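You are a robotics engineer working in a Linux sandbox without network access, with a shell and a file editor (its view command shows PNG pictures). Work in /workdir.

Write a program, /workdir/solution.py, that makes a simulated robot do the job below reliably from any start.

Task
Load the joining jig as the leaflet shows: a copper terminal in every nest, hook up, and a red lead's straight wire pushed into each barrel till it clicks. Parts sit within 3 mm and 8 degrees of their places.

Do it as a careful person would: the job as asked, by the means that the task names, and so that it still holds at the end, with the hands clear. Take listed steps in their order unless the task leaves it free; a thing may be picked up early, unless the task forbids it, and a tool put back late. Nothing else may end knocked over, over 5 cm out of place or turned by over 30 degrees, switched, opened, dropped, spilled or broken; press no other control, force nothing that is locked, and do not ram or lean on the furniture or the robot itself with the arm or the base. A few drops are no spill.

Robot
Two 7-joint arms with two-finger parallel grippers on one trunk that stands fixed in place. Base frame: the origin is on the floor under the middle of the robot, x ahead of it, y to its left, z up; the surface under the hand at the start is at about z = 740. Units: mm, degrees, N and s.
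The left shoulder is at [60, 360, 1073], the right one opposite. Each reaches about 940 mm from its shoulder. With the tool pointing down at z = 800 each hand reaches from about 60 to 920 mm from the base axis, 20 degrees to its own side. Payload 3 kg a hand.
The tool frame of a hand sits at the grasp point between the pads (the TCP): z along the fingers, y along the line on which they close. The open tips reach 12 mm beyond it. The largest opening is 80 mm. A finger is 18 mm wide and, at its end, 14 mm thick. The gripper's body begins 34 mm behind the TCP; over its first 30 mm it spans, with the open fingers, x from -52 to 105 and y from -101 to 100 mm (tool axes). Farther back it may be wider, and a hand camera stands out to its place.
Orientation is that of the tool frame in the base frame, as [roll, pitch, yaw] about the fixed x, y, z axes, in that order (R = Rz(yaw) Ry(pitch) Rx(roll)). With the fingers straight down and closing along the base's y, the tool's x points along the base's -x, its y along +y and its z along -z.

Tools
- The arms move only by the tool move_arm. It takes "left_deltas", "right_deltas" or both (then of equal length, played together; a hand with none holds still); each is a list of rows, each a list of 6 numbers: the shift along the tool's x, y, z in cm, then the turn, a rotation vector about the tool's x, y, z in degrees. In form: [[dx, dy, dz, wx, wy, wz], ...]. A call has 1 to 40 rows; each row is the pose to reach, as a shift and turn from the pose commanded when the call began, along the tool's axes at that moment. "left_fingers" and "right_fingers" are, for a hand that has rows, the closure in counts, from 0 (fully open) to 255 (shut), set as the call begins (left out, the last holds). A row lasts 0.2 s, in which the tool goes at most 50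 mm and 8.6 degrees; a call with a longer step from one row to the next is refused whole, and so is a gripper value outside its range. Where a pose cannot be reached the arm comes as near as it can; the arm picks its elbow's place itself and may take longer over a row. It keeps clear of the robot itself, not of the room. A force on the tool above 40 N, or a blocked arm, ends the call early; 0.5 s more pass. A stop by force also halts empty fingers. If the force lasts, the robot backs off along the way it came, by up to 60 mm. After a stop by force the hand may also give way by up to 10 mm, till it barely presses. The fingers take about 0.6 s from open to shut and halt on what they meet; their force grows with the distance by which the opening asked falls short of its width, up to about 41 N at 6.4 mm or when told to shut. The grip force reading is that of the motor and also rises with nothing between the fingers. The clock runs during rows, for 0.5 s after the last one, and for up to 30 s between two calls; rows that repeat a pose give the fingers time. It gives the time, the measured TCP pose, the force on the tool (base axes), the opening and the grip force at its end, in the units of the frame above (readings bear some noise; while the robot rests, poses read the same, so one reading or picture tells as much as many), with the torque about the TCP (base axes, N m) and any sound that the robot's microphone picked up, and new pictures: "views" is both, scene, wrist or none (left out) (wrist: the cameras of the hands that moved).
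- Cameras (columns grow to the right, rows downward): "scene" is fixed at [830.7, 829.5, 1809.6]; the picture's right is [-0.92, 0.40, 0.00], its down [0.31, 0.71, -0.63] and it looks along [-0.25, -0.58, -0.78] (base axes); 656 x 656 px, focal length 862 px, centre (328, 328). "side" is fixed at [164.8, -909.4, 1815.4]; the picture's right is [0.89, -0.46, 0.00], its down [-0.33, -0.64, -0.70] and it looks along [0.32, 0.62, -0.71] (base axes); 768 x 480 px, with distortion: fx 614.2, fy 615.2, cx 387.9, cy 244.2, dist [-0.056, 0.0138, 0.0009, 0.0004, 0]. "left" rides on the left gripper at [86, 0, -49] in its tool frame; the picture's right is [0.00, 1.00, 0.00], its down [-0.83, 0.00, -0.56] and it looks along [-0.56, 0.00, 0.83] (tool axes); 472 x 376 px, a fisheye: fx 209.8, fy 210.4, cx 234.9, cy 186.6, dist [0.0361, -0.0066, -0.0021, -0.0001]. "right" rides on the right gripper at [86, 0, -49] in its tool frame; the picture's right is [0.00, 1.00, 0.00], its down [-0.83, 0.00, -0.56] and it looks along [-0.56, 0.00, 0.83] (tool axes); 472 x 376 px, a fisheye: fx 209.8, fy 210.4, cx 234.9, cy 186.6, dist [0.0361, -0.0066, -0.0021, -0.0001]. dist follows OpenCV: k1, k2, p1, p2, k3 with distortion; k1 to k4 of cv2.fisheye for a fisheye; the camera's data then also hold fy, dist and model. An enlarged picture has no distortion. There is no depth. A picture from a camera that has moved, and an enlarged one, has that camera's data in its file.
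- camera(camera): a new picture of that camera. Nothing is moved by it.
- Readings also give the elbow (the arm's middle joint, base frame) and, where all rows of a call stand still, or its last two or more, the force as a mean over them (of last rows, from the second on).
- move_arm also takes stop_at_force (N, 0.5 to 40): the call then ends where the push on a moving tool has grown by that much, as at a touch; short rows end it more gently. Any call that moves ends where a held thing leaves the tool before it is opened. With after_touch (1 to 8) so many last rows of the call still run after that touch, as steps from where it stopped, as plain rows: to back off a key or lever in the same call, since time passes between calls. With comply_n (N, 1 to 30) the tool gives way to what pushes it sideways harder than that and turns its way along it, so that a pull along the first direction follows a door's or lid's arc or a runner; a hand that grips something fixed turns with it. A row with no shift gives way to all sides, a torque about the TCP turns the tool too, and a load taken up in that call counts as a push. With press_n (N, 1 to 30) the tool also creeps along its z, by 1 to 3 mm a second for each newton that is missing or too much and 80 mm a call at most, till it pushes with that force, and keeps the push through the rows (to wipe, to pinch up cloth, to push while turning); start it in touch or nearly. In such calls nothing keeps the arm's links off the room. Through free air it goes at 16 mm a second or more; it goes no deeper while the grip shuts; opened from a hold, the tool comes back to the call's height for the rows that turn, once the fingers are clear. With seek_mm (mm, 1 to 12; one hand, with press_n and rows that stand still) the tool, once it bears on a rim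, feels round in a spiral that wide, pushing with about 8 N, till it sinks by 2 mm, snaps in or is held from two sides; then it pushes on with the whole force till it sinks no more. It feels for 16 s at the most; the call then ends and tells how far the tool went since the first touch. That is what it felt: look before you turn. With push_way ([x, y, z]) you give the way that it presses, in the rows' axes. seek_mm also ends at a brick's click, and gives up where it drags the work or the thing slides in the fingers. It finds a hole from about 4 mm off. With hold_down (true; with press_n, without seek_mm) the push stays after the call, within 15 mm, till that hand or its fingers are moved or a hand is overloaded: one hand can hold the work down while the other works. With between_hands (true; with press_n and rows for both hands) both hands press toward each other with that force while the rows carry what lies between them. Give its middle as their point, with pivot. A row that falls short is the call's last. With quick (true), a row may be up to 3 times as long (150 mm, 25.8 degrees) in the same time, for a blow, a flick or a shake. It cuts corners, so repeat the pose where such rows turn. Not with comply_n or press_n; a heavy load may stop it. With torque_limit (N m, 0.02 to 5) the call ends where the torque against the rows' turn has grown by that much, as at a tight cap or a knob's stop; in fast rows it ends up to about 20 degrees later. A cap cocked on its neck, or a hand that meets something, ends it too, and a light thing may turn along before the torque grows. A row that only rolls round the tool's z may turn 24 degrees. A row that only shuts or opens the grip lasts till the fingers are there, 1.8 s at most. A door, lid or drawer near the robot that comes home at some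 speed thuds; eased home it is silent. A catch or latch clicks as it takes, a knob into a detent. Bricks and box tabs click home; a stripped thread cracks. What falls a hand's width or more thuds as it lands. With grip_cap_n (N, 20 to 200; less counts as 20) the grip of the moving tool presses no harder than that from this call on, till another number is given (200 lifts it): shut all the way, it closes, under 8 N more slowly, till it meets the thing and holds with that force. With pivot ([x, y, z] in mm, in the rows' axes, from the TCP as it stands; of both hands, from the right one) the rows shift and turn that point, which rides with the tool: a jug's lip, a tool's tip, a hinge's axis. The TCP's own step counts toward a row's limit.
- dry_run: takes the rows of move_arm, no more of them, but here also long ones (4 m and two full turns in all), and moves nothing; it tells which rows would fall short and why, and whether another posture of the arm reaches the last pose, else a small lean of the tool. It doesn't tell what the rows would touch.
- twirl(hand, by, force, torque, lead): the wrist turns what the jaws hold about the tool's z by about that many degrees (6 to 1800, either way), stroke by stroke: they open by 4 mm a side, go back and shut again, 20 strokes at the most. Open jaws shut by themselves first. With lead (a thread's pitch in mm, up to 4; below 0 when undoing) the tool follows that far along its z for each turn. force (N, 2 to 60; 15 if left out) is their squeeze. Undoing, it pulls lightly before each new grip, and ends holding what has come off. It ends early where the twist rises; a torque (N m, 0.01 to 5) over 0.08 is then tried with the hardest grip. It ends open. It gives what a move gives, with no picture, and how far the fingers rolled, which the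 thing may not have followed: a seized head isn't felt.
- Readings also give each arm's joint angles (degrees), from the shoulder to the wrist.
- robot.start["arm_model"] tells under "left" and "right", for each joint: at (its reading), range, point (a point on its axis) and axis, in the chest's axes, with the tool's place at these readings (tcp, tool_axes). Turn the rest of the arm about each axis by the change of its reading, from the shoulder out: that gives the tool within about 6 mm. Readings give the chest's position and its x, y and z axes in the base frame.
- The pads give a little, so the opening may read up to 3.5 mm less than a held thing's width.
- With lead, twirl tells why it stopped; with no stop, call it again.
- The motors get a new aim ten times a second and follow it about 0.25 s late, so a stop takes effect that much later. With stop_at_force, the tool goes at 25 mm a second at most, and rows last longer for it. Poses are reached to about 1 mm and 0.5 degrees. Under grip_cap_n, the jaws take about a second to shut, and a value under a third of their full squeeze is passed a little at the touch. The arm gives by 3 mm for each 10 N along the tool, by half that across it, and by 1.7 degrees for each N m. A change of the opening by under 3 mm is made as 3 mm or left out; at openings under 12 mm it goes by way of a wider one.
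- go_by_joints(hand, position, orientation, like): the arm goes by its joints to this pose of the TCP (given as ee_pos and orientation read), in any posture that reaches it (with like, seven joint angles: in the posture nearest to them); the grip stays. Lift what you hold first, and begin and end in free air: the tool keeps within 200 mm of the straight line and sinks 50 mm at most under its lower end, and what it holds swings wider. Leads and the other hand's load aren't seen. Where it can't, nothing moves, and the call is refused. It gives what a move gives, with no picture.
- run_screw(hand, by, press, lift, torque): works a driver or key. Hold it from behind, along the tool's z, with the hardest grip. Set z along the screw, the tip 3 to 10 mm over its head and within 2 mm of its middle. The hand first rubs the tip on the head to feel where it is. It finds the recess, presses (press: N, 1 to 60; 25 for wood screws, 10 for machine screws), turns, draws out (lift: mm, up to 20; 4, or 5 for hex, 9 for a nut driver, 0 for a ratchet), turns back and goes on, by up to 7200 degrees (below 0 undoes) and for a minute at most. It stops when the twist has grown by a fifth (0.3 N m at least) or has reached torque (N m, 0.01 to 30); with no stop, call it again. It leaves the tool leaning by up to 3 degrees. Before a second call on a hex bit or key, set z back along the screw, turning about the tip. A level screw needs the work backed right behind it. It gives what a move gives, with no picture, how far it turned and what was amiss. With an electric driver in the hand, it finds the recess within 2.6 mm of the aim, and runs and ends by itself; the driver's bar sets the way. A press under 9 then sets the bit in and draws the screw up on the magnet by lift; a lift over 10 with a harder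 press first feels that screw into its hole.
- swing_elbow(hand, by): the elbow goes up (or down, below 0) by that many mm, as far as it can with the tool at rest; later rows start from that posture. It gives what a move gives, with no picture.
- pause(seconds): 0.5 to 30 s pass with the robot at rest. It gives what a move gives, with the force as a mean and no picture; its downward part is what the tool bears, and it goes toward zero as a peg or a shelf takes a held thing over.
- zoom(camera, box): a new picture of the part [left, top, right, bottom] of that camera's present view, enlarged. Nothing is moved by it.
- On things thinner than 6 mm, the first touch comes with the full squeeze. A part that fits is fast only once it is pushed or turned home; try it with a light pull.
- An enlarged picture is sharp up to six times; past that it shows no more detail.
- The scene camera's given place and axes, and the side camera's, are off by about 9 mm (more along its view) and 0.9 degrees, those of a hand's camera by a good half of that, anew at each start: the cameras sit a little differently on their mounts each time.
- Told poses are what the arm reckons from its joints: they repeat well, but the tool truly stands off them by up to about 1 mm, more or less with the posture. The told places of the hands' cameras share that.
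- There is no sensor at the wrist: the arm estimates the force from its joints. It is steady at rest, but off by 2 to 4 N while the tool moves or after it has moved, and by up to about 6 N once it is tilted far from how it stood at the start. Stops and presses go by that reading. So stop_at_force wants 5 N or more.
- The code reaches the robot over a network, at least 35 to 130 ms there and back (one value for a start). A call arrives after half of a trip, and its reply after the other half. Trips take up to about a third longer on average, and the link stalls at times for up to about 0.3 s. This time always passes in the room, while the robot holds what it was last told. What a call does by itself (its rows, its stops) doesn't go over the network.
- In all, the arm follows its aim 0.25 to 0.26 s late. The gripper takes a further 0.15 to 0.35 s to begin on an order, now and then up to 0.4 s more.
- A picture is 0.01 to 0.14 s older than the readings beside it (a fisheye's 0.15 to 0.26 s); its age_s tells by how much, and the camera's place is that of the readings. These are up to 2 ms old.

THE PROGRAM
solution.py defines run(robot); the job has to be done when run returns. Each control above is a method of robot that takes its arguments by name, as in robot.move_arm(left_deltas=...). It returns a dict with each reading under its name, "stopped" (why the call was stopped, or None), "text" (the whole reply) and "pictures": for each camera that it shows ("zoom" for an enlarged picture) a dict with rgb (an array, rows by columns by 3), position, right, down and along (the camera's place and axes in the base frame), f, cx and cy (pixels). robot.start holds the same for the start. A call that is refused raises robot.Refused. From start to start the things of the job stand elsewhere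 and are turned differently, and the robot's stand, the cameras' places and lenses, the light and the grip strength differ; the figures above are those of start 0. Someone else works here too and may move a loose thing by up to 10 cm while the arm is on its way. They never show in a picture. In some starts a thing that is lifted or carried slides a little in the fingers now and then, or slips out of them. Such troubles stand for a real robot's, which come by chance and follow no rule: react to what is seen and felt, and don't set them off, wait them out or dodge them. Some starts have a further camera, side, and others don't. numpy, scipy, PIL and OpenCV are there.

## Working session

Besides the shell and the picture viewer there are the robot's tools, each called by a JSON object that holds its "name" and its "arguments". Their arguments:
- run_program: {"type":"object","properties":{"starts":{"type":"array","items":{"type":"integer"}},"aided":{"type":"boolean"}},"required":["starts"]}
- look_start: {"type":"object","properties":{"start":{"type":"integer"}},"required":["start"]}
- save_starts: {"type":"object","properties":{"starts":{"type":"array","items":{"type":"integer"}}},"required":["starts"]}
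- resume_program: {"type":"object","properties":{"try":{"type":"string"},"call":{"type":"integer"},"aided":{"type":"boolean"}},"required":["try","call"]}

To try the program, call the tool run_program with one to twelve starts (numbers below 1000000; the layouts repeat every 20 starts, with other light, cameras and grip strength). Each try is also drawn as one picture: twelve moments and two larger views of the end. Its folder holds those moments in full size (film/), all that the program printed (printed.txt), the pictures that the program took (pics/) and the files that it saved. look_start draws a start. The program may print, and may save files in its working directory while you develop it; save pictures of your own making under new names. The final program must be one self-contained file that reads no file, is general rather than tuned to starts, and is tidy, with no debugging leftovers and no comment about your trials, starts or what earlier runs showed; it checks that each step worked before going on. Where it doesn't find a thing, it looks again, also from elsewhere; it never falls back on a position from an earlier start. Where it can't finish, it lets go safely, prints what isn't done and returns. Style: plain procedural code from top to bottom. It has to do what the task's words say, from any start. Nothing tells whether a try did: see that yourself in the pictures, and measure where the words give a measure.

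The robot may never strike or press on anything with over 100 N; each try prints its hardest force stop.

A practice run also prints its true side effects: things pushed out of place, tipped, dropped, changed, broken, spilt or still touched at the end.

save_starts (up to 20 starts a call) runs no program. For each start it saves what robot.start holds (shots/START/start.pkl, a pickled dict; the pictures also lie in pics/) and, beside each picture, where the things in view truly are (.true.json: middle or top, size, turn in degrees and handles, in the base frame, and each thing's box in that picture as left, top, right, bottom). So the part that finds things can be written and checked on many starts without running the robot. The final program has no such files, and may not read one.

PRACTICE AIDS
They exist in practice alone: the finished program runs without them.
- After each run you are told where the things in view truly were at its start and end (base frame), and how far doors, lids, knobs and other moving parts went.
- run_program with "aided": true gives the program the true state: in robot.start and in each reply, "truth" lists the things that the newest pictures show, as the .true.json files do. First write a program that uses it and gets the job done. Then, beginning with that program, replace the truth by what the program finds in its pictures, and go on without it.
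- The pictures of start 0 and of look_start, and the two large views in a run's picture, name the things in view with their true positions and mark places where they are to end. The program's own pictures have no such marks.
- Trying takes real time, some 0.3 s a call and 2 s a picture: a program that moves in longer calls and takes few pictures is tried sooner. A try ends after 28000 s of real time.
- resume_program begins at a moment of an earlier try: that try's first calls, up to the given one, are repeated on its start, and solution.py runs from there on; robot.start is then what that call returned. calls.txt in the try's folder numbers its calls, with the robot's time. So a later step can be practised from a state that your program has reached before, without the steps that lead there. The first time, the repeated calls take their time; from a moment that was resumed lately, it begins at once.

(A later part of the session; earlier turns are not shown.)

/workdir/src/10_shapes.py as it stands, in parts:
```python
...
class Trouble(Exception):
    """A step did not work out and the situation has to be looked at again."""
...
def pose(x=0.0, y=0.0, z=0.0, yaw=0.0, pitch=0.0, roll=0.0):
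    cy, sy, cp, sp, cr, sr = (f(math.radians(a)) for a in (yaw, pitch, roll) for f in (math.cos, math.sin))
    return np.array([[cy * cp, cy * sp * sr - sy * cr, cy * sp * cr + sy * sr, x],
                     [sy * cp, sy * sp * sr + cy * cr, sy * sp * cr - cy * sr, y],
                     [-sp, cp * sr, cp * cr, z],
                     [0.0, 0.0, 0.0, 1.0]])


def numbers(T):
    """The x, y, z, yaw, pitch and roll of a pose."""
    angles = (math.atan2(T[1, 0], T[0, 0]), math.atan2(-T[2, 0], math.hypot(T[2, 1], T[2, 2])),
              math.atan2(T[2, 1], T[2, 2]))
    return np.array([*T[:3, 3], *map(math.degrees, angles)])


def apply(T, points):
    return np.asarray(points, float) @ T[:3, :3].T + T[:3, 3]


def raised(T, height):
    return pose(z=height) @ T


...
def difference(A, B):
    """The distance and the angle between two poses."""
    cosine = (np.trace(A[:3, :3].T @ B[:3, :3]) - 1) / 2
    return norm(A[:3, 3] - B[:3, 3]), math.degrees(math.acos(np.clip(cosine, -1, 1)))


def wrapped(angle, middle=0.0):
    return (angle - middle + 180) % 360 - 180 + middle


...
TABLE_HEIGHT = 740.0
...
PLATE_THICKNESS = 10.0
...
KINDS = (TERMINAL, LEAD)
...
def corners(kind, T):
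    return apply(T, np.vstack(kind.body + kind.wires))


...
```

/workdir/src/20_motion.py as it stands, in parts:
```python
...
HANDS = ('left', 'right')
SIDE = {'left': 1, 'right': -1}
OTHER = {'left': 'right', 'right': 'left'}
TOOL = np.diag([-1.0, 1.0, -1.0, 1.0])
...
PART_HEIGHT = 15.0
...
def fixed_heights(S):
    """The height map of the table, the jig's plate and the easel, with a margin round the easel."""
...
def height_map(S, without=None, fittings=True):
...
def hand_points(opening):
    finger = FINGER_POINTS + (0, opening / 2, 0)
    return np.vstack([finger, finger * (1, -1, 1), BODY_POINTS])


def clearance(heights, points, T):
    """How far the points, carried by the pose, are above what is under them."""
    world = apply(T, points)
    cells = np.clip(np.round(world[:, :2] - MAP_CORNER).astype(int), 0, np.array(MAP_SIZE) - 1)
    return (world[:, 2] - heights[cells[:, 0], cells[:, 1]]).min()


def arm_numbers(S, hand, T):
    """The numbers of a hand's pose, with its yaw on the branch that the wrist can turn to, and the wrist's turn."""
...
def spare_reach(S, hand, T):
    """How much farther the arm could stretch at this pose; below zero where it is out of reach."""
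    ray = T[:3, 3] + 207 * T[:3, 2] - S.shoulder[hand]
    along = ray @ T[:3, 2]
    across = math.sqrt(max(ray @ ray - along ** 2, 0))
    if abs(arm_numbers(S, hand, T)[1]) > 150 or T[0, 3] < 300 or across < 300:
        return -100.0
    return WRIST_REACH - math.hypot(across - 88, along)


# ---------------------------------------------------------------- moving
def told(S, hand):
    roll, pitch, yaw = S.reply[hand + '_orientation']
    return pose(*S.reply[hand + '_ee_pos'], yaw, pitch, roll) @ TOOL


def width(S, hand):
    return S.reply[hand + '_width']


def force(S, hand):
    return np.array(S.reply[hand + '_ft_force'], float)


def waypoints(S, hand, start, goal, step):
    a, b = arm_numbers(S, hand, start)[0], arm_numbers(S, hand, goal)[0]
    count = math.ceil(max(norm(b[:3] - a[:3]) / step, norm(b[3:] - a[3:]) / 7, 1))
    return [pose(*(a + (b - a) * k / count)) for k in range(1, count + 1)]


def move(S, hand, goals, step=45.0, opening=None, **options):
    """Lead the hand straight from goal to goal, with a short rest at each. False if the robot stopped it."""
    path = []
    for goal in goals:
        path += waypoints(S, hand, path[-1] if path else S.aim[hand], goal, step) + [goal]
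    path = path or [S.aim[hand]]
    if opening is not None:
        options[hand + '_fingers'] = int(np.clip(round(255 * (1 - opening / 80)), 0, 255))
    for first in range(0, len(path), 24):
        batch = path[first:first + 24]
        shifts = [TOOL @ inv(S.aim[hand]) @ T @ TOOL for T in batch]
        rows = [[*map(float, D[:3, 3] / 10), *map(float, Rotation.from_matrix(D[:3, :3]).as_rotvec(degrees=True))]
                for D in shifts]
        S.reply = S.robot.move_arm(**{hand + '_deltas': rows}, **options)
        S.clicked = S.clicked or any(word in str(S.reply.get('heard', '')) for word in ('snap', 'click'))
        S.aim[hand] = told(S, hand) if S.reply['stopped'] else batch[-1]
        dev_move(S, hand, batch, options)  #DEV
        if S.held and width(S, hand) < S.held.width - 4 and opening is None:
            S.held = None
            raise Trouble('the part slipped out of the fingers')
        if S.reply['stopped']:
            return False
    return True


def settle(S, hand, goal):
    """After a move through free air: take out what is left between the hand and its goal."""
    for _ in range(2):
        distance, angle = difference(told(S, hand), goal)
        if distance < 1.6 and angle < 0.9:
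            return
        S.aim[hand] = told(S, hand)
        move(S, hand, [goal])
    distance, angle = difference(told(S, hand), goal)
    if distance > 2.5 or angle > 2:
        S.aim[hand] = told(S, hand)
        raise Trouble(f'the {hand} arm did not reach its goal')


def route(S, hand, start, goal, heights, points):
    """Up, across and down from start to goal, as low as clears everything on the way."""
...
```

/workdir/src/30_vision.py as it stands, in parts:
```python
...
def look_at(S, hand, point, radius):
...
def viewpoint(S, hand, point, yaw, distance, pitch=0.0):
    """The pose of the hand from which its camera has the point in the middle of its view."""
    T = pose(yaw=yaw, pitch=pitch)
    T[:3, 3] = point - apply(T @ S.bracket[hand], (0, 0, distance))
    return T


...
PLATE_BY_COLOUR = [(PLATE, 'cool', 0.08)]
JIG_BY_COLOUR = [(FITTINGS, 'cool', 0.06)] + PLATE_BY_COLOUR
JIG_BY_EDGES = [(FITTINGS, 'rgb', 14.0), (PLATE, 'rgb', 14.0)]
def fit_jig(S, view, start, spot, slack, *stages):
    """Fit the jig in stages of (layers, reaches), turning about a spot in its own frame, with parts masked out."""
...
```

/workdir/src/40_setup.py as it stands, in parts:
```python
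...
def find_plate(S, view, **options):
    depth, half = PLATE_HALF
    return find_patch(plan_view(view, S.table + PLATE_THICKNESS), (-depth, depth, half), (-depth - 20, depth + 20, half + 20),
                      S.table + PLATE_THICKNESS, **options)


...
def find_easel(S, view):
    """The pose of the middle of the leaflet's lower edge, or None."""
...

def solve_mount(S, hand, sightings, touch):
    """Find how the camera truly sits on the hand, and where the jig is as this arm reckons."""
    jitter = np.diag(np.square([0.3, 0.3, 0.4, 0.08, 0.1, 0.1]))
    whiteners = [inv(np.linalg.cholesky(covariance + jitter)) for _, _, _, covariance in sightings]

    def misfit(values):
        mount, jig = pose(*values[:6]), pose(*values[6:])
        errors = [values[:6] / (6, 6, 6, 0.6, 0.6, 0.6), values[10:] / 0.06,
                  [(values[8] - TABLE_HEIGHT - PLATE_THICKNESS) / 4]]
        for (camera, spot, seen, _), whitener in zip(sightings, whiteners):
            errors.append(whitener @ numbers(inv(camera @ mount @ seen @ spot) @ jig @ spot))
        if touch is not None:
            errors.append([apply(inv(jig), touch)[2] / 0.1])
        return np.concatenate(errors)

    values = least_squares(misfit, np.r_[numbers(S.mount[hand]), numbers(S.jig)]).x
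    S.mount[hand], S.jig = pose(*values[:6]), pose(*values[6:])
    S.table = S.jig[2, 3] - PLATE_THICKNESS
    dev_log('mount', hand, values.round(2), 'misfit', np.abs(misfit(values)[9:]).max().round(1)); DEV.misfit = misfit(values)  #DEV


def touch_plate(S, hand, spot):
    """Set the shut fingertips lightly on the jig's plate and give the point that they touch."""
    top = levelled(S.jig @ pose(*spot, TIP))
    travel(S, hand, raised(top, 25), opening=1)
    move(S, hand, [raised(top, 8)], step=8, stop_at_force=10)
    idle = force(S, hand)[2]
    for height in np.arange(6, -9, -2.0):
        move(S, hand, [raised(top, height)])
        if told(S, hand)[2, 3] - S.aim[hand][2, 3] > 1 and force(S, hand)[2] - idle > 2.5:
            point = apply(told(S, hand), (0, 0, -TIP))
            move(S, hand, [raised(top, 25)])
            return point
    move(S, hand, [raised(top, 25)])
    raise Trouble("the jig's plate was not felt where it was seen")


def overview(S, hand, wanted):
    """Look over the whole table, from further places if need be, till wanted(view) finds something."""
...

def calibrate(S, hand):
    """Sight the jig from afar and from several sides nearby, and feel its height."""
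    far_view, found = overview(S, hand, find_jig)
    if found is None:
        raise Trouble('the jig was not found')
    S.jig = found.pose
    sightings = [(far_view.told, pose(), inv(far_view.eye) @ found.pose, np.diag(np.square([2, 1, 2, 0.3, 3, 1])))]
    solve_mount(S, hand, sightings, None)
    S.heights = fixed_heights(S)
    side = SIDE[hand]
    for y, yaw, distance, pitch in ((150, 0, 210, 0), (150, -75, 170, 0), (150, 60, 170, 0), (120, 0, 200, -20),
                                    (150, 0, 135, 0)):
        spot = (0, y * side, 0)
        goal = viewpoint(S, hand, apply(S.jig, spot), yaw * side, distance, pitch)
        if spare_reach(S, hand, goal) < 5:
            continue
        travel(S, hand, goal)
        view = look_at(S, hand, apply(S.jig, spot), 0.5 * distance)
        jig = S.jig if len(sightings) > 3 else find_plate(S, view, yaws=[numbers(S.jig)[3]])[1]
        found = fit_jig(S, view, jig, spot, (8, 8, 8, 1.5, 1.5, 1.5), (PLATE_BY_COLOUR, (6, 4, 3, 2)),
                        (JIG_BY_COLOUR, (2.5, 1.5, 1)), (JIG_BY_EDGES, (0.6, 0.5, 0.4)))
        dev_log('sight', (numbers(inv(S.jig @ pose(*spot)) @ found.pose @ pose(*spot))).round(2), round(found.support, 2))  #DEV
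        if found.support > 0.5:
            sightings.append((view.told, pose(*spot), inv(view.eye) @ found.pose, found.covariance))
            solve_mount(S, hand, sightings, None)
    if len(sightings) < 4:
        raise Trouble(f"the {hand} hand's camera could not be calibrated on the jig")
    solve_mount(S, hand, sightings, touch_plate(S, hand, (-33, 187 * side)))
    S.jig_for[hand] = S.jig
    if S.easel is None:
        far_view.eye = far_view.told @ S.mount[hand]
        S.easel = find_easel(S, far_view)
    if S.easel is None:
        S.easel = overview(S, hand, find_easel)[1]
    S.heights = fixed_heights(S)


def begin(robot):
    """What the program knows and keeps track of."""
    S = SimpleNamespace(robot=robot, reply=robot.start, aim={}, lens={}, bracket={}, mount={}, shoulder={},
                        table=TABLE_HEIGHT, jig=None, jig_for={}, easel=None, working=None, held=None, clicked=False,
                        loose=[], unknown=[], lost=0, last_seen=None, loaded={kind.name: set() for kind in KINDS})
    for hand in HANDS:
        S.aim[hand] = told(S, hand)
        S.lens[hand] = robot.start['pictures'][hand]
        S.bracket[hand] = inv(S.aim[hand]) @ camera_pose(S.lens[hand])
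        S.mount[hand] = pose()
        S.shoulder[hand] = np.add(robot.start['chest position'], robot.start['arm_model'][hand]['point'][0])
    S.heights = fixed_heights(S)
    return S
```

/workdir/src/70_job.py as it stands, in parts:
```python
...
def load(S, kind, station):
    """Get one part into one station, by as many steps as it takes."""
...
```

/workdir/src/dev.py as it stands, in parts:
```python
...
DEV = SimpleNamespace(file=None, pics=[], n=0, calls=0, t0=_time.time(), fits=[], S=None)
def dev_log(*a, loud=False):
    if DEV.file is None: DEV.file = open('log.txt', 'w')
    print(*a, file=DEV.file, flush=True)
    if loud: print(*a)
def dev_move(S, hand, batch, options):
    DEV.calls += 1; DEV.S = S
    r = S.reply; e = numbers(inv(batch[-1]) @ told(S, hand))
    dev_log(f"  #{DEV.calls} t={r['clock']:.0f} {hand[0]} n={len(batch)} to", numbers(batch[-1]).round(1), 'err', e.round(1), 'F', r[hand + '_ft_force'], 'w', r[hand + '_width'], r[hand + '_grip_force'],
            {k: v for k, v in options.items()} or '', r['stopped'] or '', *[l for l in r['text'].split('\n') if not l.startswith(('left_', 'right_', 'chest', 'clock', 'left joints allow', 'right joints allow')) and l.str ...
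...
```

View /workdir/v/a.png

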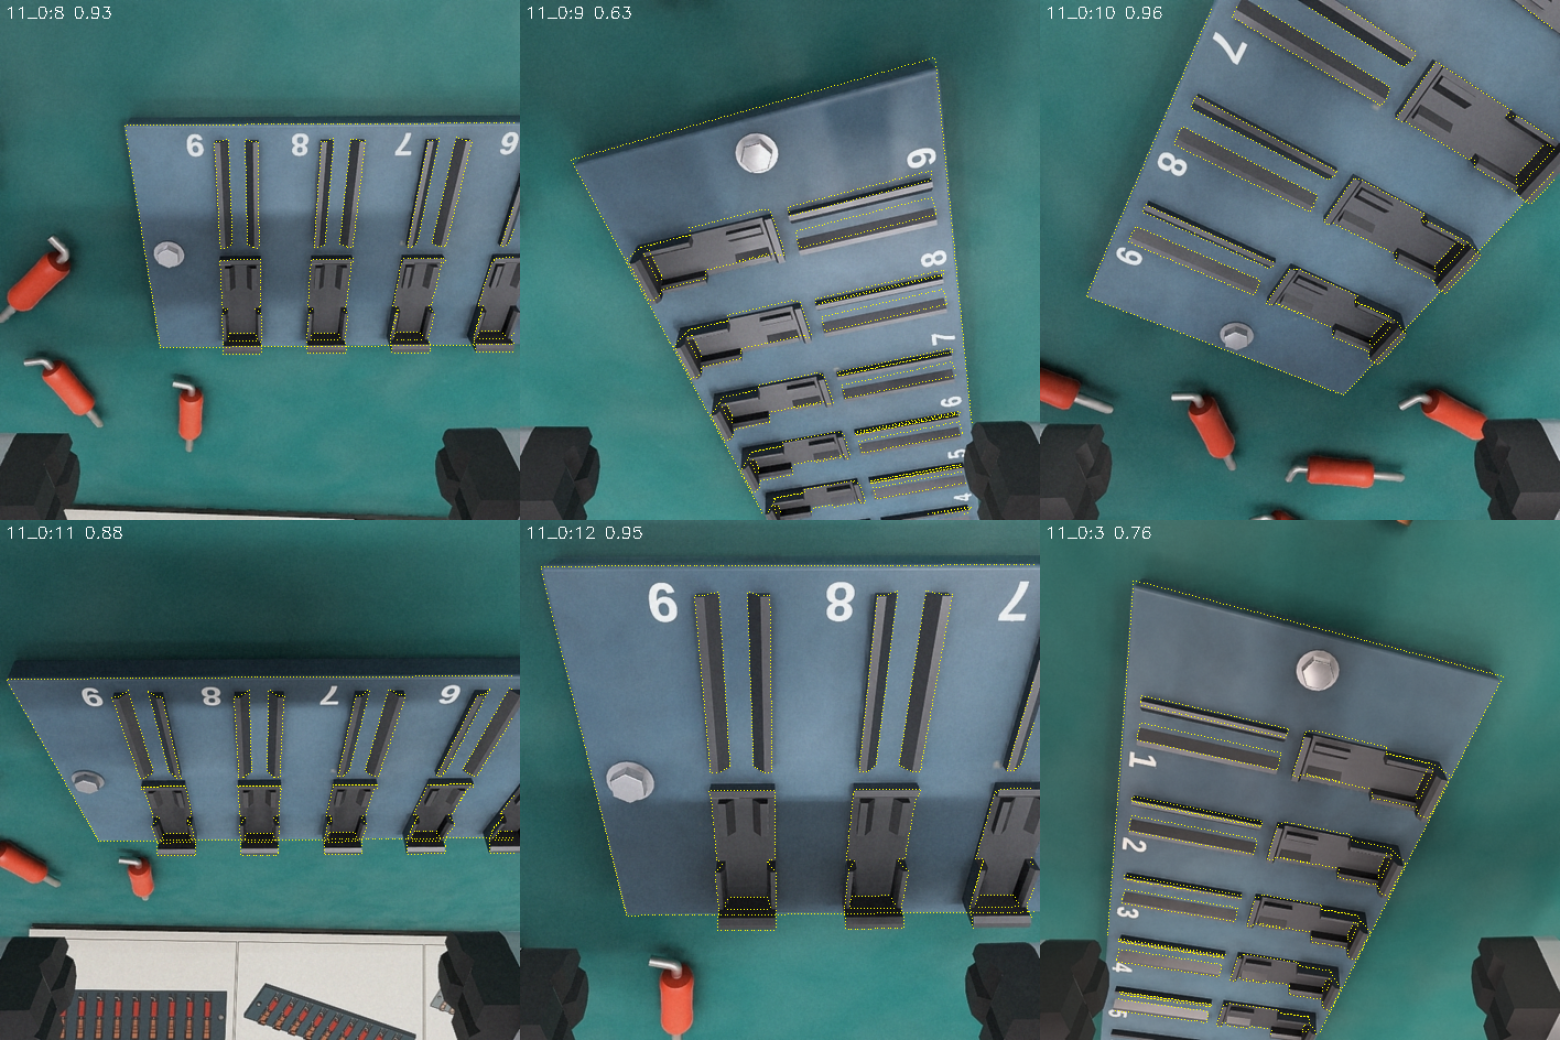

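```bash
cd /workdir && python3 - <<'E'
import re
def sub(path, old, new):
    s = open(path).read()
    assert s.count(old) == 1, (path, old[:60], s.count(old))
    open(path, 'w').write(s.replace(old, new))
def between(path, a, b, new):
    s = open(path).read(); i = s.index(a); j = s.index(b, i) if b else len(s)
    open(path, 'w').write(s[:i] + new + s[j:])

# ---- motion
P = 'src/20_motion.py'
sub(P, """    if abs(arm_numbers(S, hand, T)[1]) > 150 or T[0, 3] < 300 or across < 300:
        return -100.0
""", """    if abs(arm_numbers(S, hand, T)[1]) > 150 or T[0, 3] < 300 or across < 300:
        return -100.0
    if any(np.less(difference(T, goal), (20, 15)).all() for goal in S.unreached[hand]):
        return -100.0
""")
between(P, "def move(", None, '''def move(S, hand, goals, step=45.0, opening=None, **options):
    """Lead the hand straight from goal to goal, with a short rest at each. False if it was stopped short."""
    path = []
    for goal in goals:
        path += waypoints(S, hand, path[-1] if path else S.aim[hand], goal, step) + [goal]
    path = path or [S.aim[hand]]
    if opening is not None:
        options[hand + '_fingers'] = int(np.clip(round(255 * (1 - opening / 80)), 0, 255))
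    for first in range(0, len(path), 24):
        batch = path[first:first + 24]
        shifts = [TOOL @ inv(S.aim[hand]) @ T @ TOOL for T in batch]
        rows = [[*map(float, D[:3, 3] / 10), *map(float, Rotation.from_matrix(D[:3, :3]).as_rotvec(degrees=True))]
                for D in shifts]
        S.reply = S.robot.move_arm(**{hand + '_deltas': rows}, **options)
        S.clicked = S.clicked or any(word in str(S.reply.get('heard', '')) for word in ('snap', 'click'))
        stopped = S.reply['stopped'] or 'out of reach' in S.reply['text']
        S.aim[hand] = told(S, hand) if stopped else batch[-1]
        dev_move(S, hand, batch, options)  #DEV
        if S.held and width(S, hand) < S.held.width - 4:
            S.held, S.last_seen = None, told(S, hand)[:3, 3]
            raise Trouble('the part slipped out of the fingers')
        if stopped:
            return False
    return True


def lower(S, hand, goal, limit, step=3.0):
    """Lower the hand gently to the goal, or till it meets something. Gives the height left above the goal."""
    if not move(S, hand, [goal], step=step, stop_at_force=limit):
        S.aim[hand] = raised(goal, told(S, hand)[2, 3] - goal[2, 3])
    return told(S, hand)[2, 3] - goal[2, 3]


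def route(S, hand, start, goal, heights, points):
    """Up, across and down from start to goal, as low as clears everything on the way."""
    level = max(T[2, 3] + 9 - clearance(heights, points, T) for T in [start] + waypoints(S, hand, start, goal, 10))
    rise, fall = level - start[2, 3], level - goal[2, 3]
    return [raised(start, rise)] * int(rise > 0) + [raised(goal, fall)] * int(fall > 0) + [goal]


def fly(S, hand, stops, opening=None):
    """Move through free air by way of the stops. False if the arm does not get to the last one."""
    heights = np.maximum(height_map(S), S.table + PART_HEIGHT)
    points = hand_points(max(width(S, hand), opening or 0))
    if S.held:
        points = np.vstack([points, corners(S.held.kind, S.held.pose)])
    goals = [S.aim[hand]]
    for stop in stops:
        goals += route(S, hand, goals[-1], stop, heights, points)
    if not move(S, hand, goals[1:], opening=opening):
        if norm(force(S, hand)) > 15:
            raise Trouble(f'the {hand} hand met something on its way')
        return False
    if not is_near(told(S, hand), stops[-1], 2.0, 1.0):
        S.aim[hand] = told(S, hand)
        move(S, hand, stops[-1:])
    # Joint friction leaves a chance error, so only a share of what is left is taken as a lasting offset.
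    S.aim[hand] = pose(*(0.2 * (told(S, hand) - S.aim[hand])[:3, 3])) @ S.aim[hand]
    return is_near(told(S, hand), stops[-1], 3.0, 2.0)


def park(S, hand):
    """Take the hand to its own side and, if the arm has wound itself up, give it its first posture again."""
    place = pose(380, 480 * SIDE[hand], S.table + 260)
    if not fly(S, hand, [place]) or is_wound_up(S, hand):
        fly(S, hand, [raised(S.aim[hand], max(place[2, 3] - S.aim[hand][2, 3], 0))])
        x, y, z, yaw, pitch, roll = map(float, numbers(place @ TOOL))
        try:
            S.reply = S.robot.go_by_joints(hand=hand, position=[x, y, z], orientation=[roll, pitch, yaw],
                                           like=S.robot.start[hand + '_joint angles'])
            S.aim[hand] = told(S, hand)
            dev_move(S, hand, [place], {'by_joints': 1})  #DEV
        except S.robot.Refused as refusal:
            raise Trouble(f'the {hand} arm could not be parked ({refusal})')
    S.working = None


def is_wound_up(S, hand):
    return max(abs(S.reply[hand + '_joint angles'][k]) for k in (0, 2, 4)) > 125


def travel(S, hand, goal, opening=None, via=()):
    """Bring the hand to a pose in free air, once the other hand is out of the way."""
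    if S.working == OTHER[hand]:
        park(S, OTHER[hand])
    for afresh in (False, True):
        if afresh:
            park(S, hand)
        S.working = hand
        if fly(S, hand, [*via, goal], opening):
            return
    S.unreached[hand].append(goal)
    raise Trouble(f'the {hand} arm did not reach its goal')
''')
sub('src/10_shapes.py', '''def wrapped(angle''', '''def is_near(A, B, distance, angle):
    return bool(np.less(difference(A, B), (distance, angle)).all())


def wrapped(angle''')
sub(P, "np.less(difference(T, goal), (20, 15)).all()", "is_near(T, goal, 20, 15)")

# ---- calibration
P = 'src/40_setup.py'
between(P, "def solve_mount(", "def touch_plate(", '''def solve_mount(S, hand, sightings, touch=None):
    """Find how the camera truly sits on the hand, and where the jig is as this arm reckons."""
    jitter = np.diag(np.square([0.3, 0.3, 0.4, 0.08, 0.1, 0.1]))
    whiteners = [inv(np.linalg.cholesky(sighting.covariance + jitter)) for sighting in sightings]

    def misfit(values):
        mount, jig = pose(*values[:6]), pose(*values[6:])
        errors = [values[:6] / (6, 6, 6, 0.6, 0.6, 0.6), values[10:] / 0.06,
                  [(values[8] - TABLE_HEIGHT - PLATE_THICKNESS) / 4]]
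        for sighting, whitener in zip(sightings, whiteners):
            seen, spot = sighting.view.told @ mount @ sighting.seen, pose(*sighting.spot)
            errors.append(whitener @ numbers(inv(seen @ spot) @ jig @ spot))
        if touch is not None:
            errors.append([apply(inv(jig), touch)[2] / 0.1])
        return np.concatenate(errors)

    values = least_squares(misfit, np.r_[numbers(S.mount[hand]), numbers(S.jig)], loss='soft_l1', f_scale=1.5).x
    S.mount[hand], S.jig = pose(*values[:6]), pose(*values[6:])
    S.table = S.jig[2, 3] - PLATE_THICKNESS
    for sighting in sightings:
        sighting.view.eye = sighting.view.told @ S.mount[hand]
    dev_log('mount', hand, values.round(2), 'misfit', np.abs(misfit(values)[9:]).max().round(1)); DEV.misfit = misfit(values)  #DEV


def sight_jig(S, view, spot, starts):
    """The best fit of the jig in a near view, from any of the start poses, as a sighting for solve_mount."""
    stages = [(PLATE_BY_COLOUR, (6, 4, 3, 2)), (JIG_BY_COLOUR, (2.5, 1.5, 1)), (JIG_BY_EDGES, (0.6, 0.5, 0.4))]
    fits = [fit_jig(S, view, start, spot, (8, 8, 8, 1.5, 1.5, 1.5), *stages[skipped:])
            for start in starts for skipped in (0, 1)]
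    found = max(fits, key=lambda found: found.support)
    dev_log('sight', (numbers(inv(S.jig @ pose(*spot)) @ found.pose @ pose(*spot))).round(2), [round(float(f.support), 2) for f in fits])  #DEV
    return SimpleNamespace(view=view, spot=spot, seen=inv(view.eye) @ found.pose, covariance=found.covariance,
                           support=found.support)


''')
between(P, "def calibrate(", "def begin(", '''def calibrate(S, hand):
    """Sight the jig from afar and from several sides nearby, and feel its height."""
    far_view, found = overview(S, hand, find_jig)
    if found is None:
        raise Trouble('the jig was not found')
    S.jig = found.pose
    far = SimpleNamespace(view=far_view, spot=(0, 0, 0), seen=inv(far_view.eye) @ found.pose,
                          covariance=np.diag(np.square([2, 1, 2, 0.3, 3, 1])))
    solve_mount(S, hand, [far])
    S.heights = fixed_heights(S)
    side, near = SIDE[hand], []
    for y, yaw, distance, pitch in ((150, 0, 210, 0), (150, 60, 170, 0), (40, -70, 170, 0), (120, 0, 200, -20),
                                    (140, 0, 135, 0)):
        spot = (0, y * side, 0)
        goal = viewpoint(S, hand, apply(S.jig, spot), yaw * side, distance, pitch)
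        if spare_reach(S, hand, goal) > 5:
            travel(S, hand, goal)
            view = look_at(S, hand, apply(S.jig, spot), 0.5 * distance)
            near.append(sight_jig(S, view, spot, [S.jig, find_plate(S, view, yaws=[numbers(S.jig)[3]])[1]]))
            solve_mount(S, hand, [far] + [sighting for sighting in near if sighting.support > 0.6])
    touch = touch_plate(S, hand, (-33, 187 * side))
    solve_mount(S, hand, [far] + [sighting for sighting in near if sighting.support > 0.6], touch)
    near = [sight_jig(S, sighting.view, sighting.spot, [S.jig]) for sighting in near]
    least = max(0.5, max((sighting.support for sighting in near), default=0) - 0.2)
    near = [sighting for sighting in near if sighting.support > least]
    if len(near) < 3:
        raise Trouble(f"the {hand} hand's camera could not be calibrated on the jig")
    solve_mount(S, hand, [far] + near, touch)
    S.jig_for[hand] = S.jig
    if S.easel is None:
        S.easel = find_easel(S, far_view)
    if S.easel is None:
        S.easel = overview(S, hand, find_easel)[1]
    S.heights = fixed_heights(S)


''')
between(P, "    S = SimpleNamespace(robot=robot", "    for hand in HANDS:\n        S.aim", '''    S = SimpleNamespace(robot=robot, reply=robot.start, aim={}, lens={}, bracket={}, mount={}, shoulder={},
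                        unreached={hand: [] for hand in HANDS}, working=None, held=None, clicked=False,
                        table=TABLE_HEIGHT, jig=None, jig_for={}, easel=None, loose=[], unknown=[], lost=0,
                        last_seen=None, troubled=False, loaded={kind.name: set() for kind in KINDS}, joined=set())
''')
E
python3 - <<'E'
import pickle
st=pickle.load(open('/workdir/shots/0/start.pkl','rb')); print(list(st.keys()))
E
grep -rn "Refused" dev/*.py | head -3
```

```text
['stopped', 'text', 'clock', 'left_ee_pos', 'left_orientation', 'left_ft_force', 'left_moment', 'left_width', 'left_grip_force', 'left_joint angles', 'left_elbow', 'right_ee_pos', 'right_orientation', 'right_ft_force', 'right_moment', 'right_width', 'right_grip_force', 'right_joint angles', 'right_elbow', 'chest position', 'chest axes', 'pictures', 'arm_model']
```

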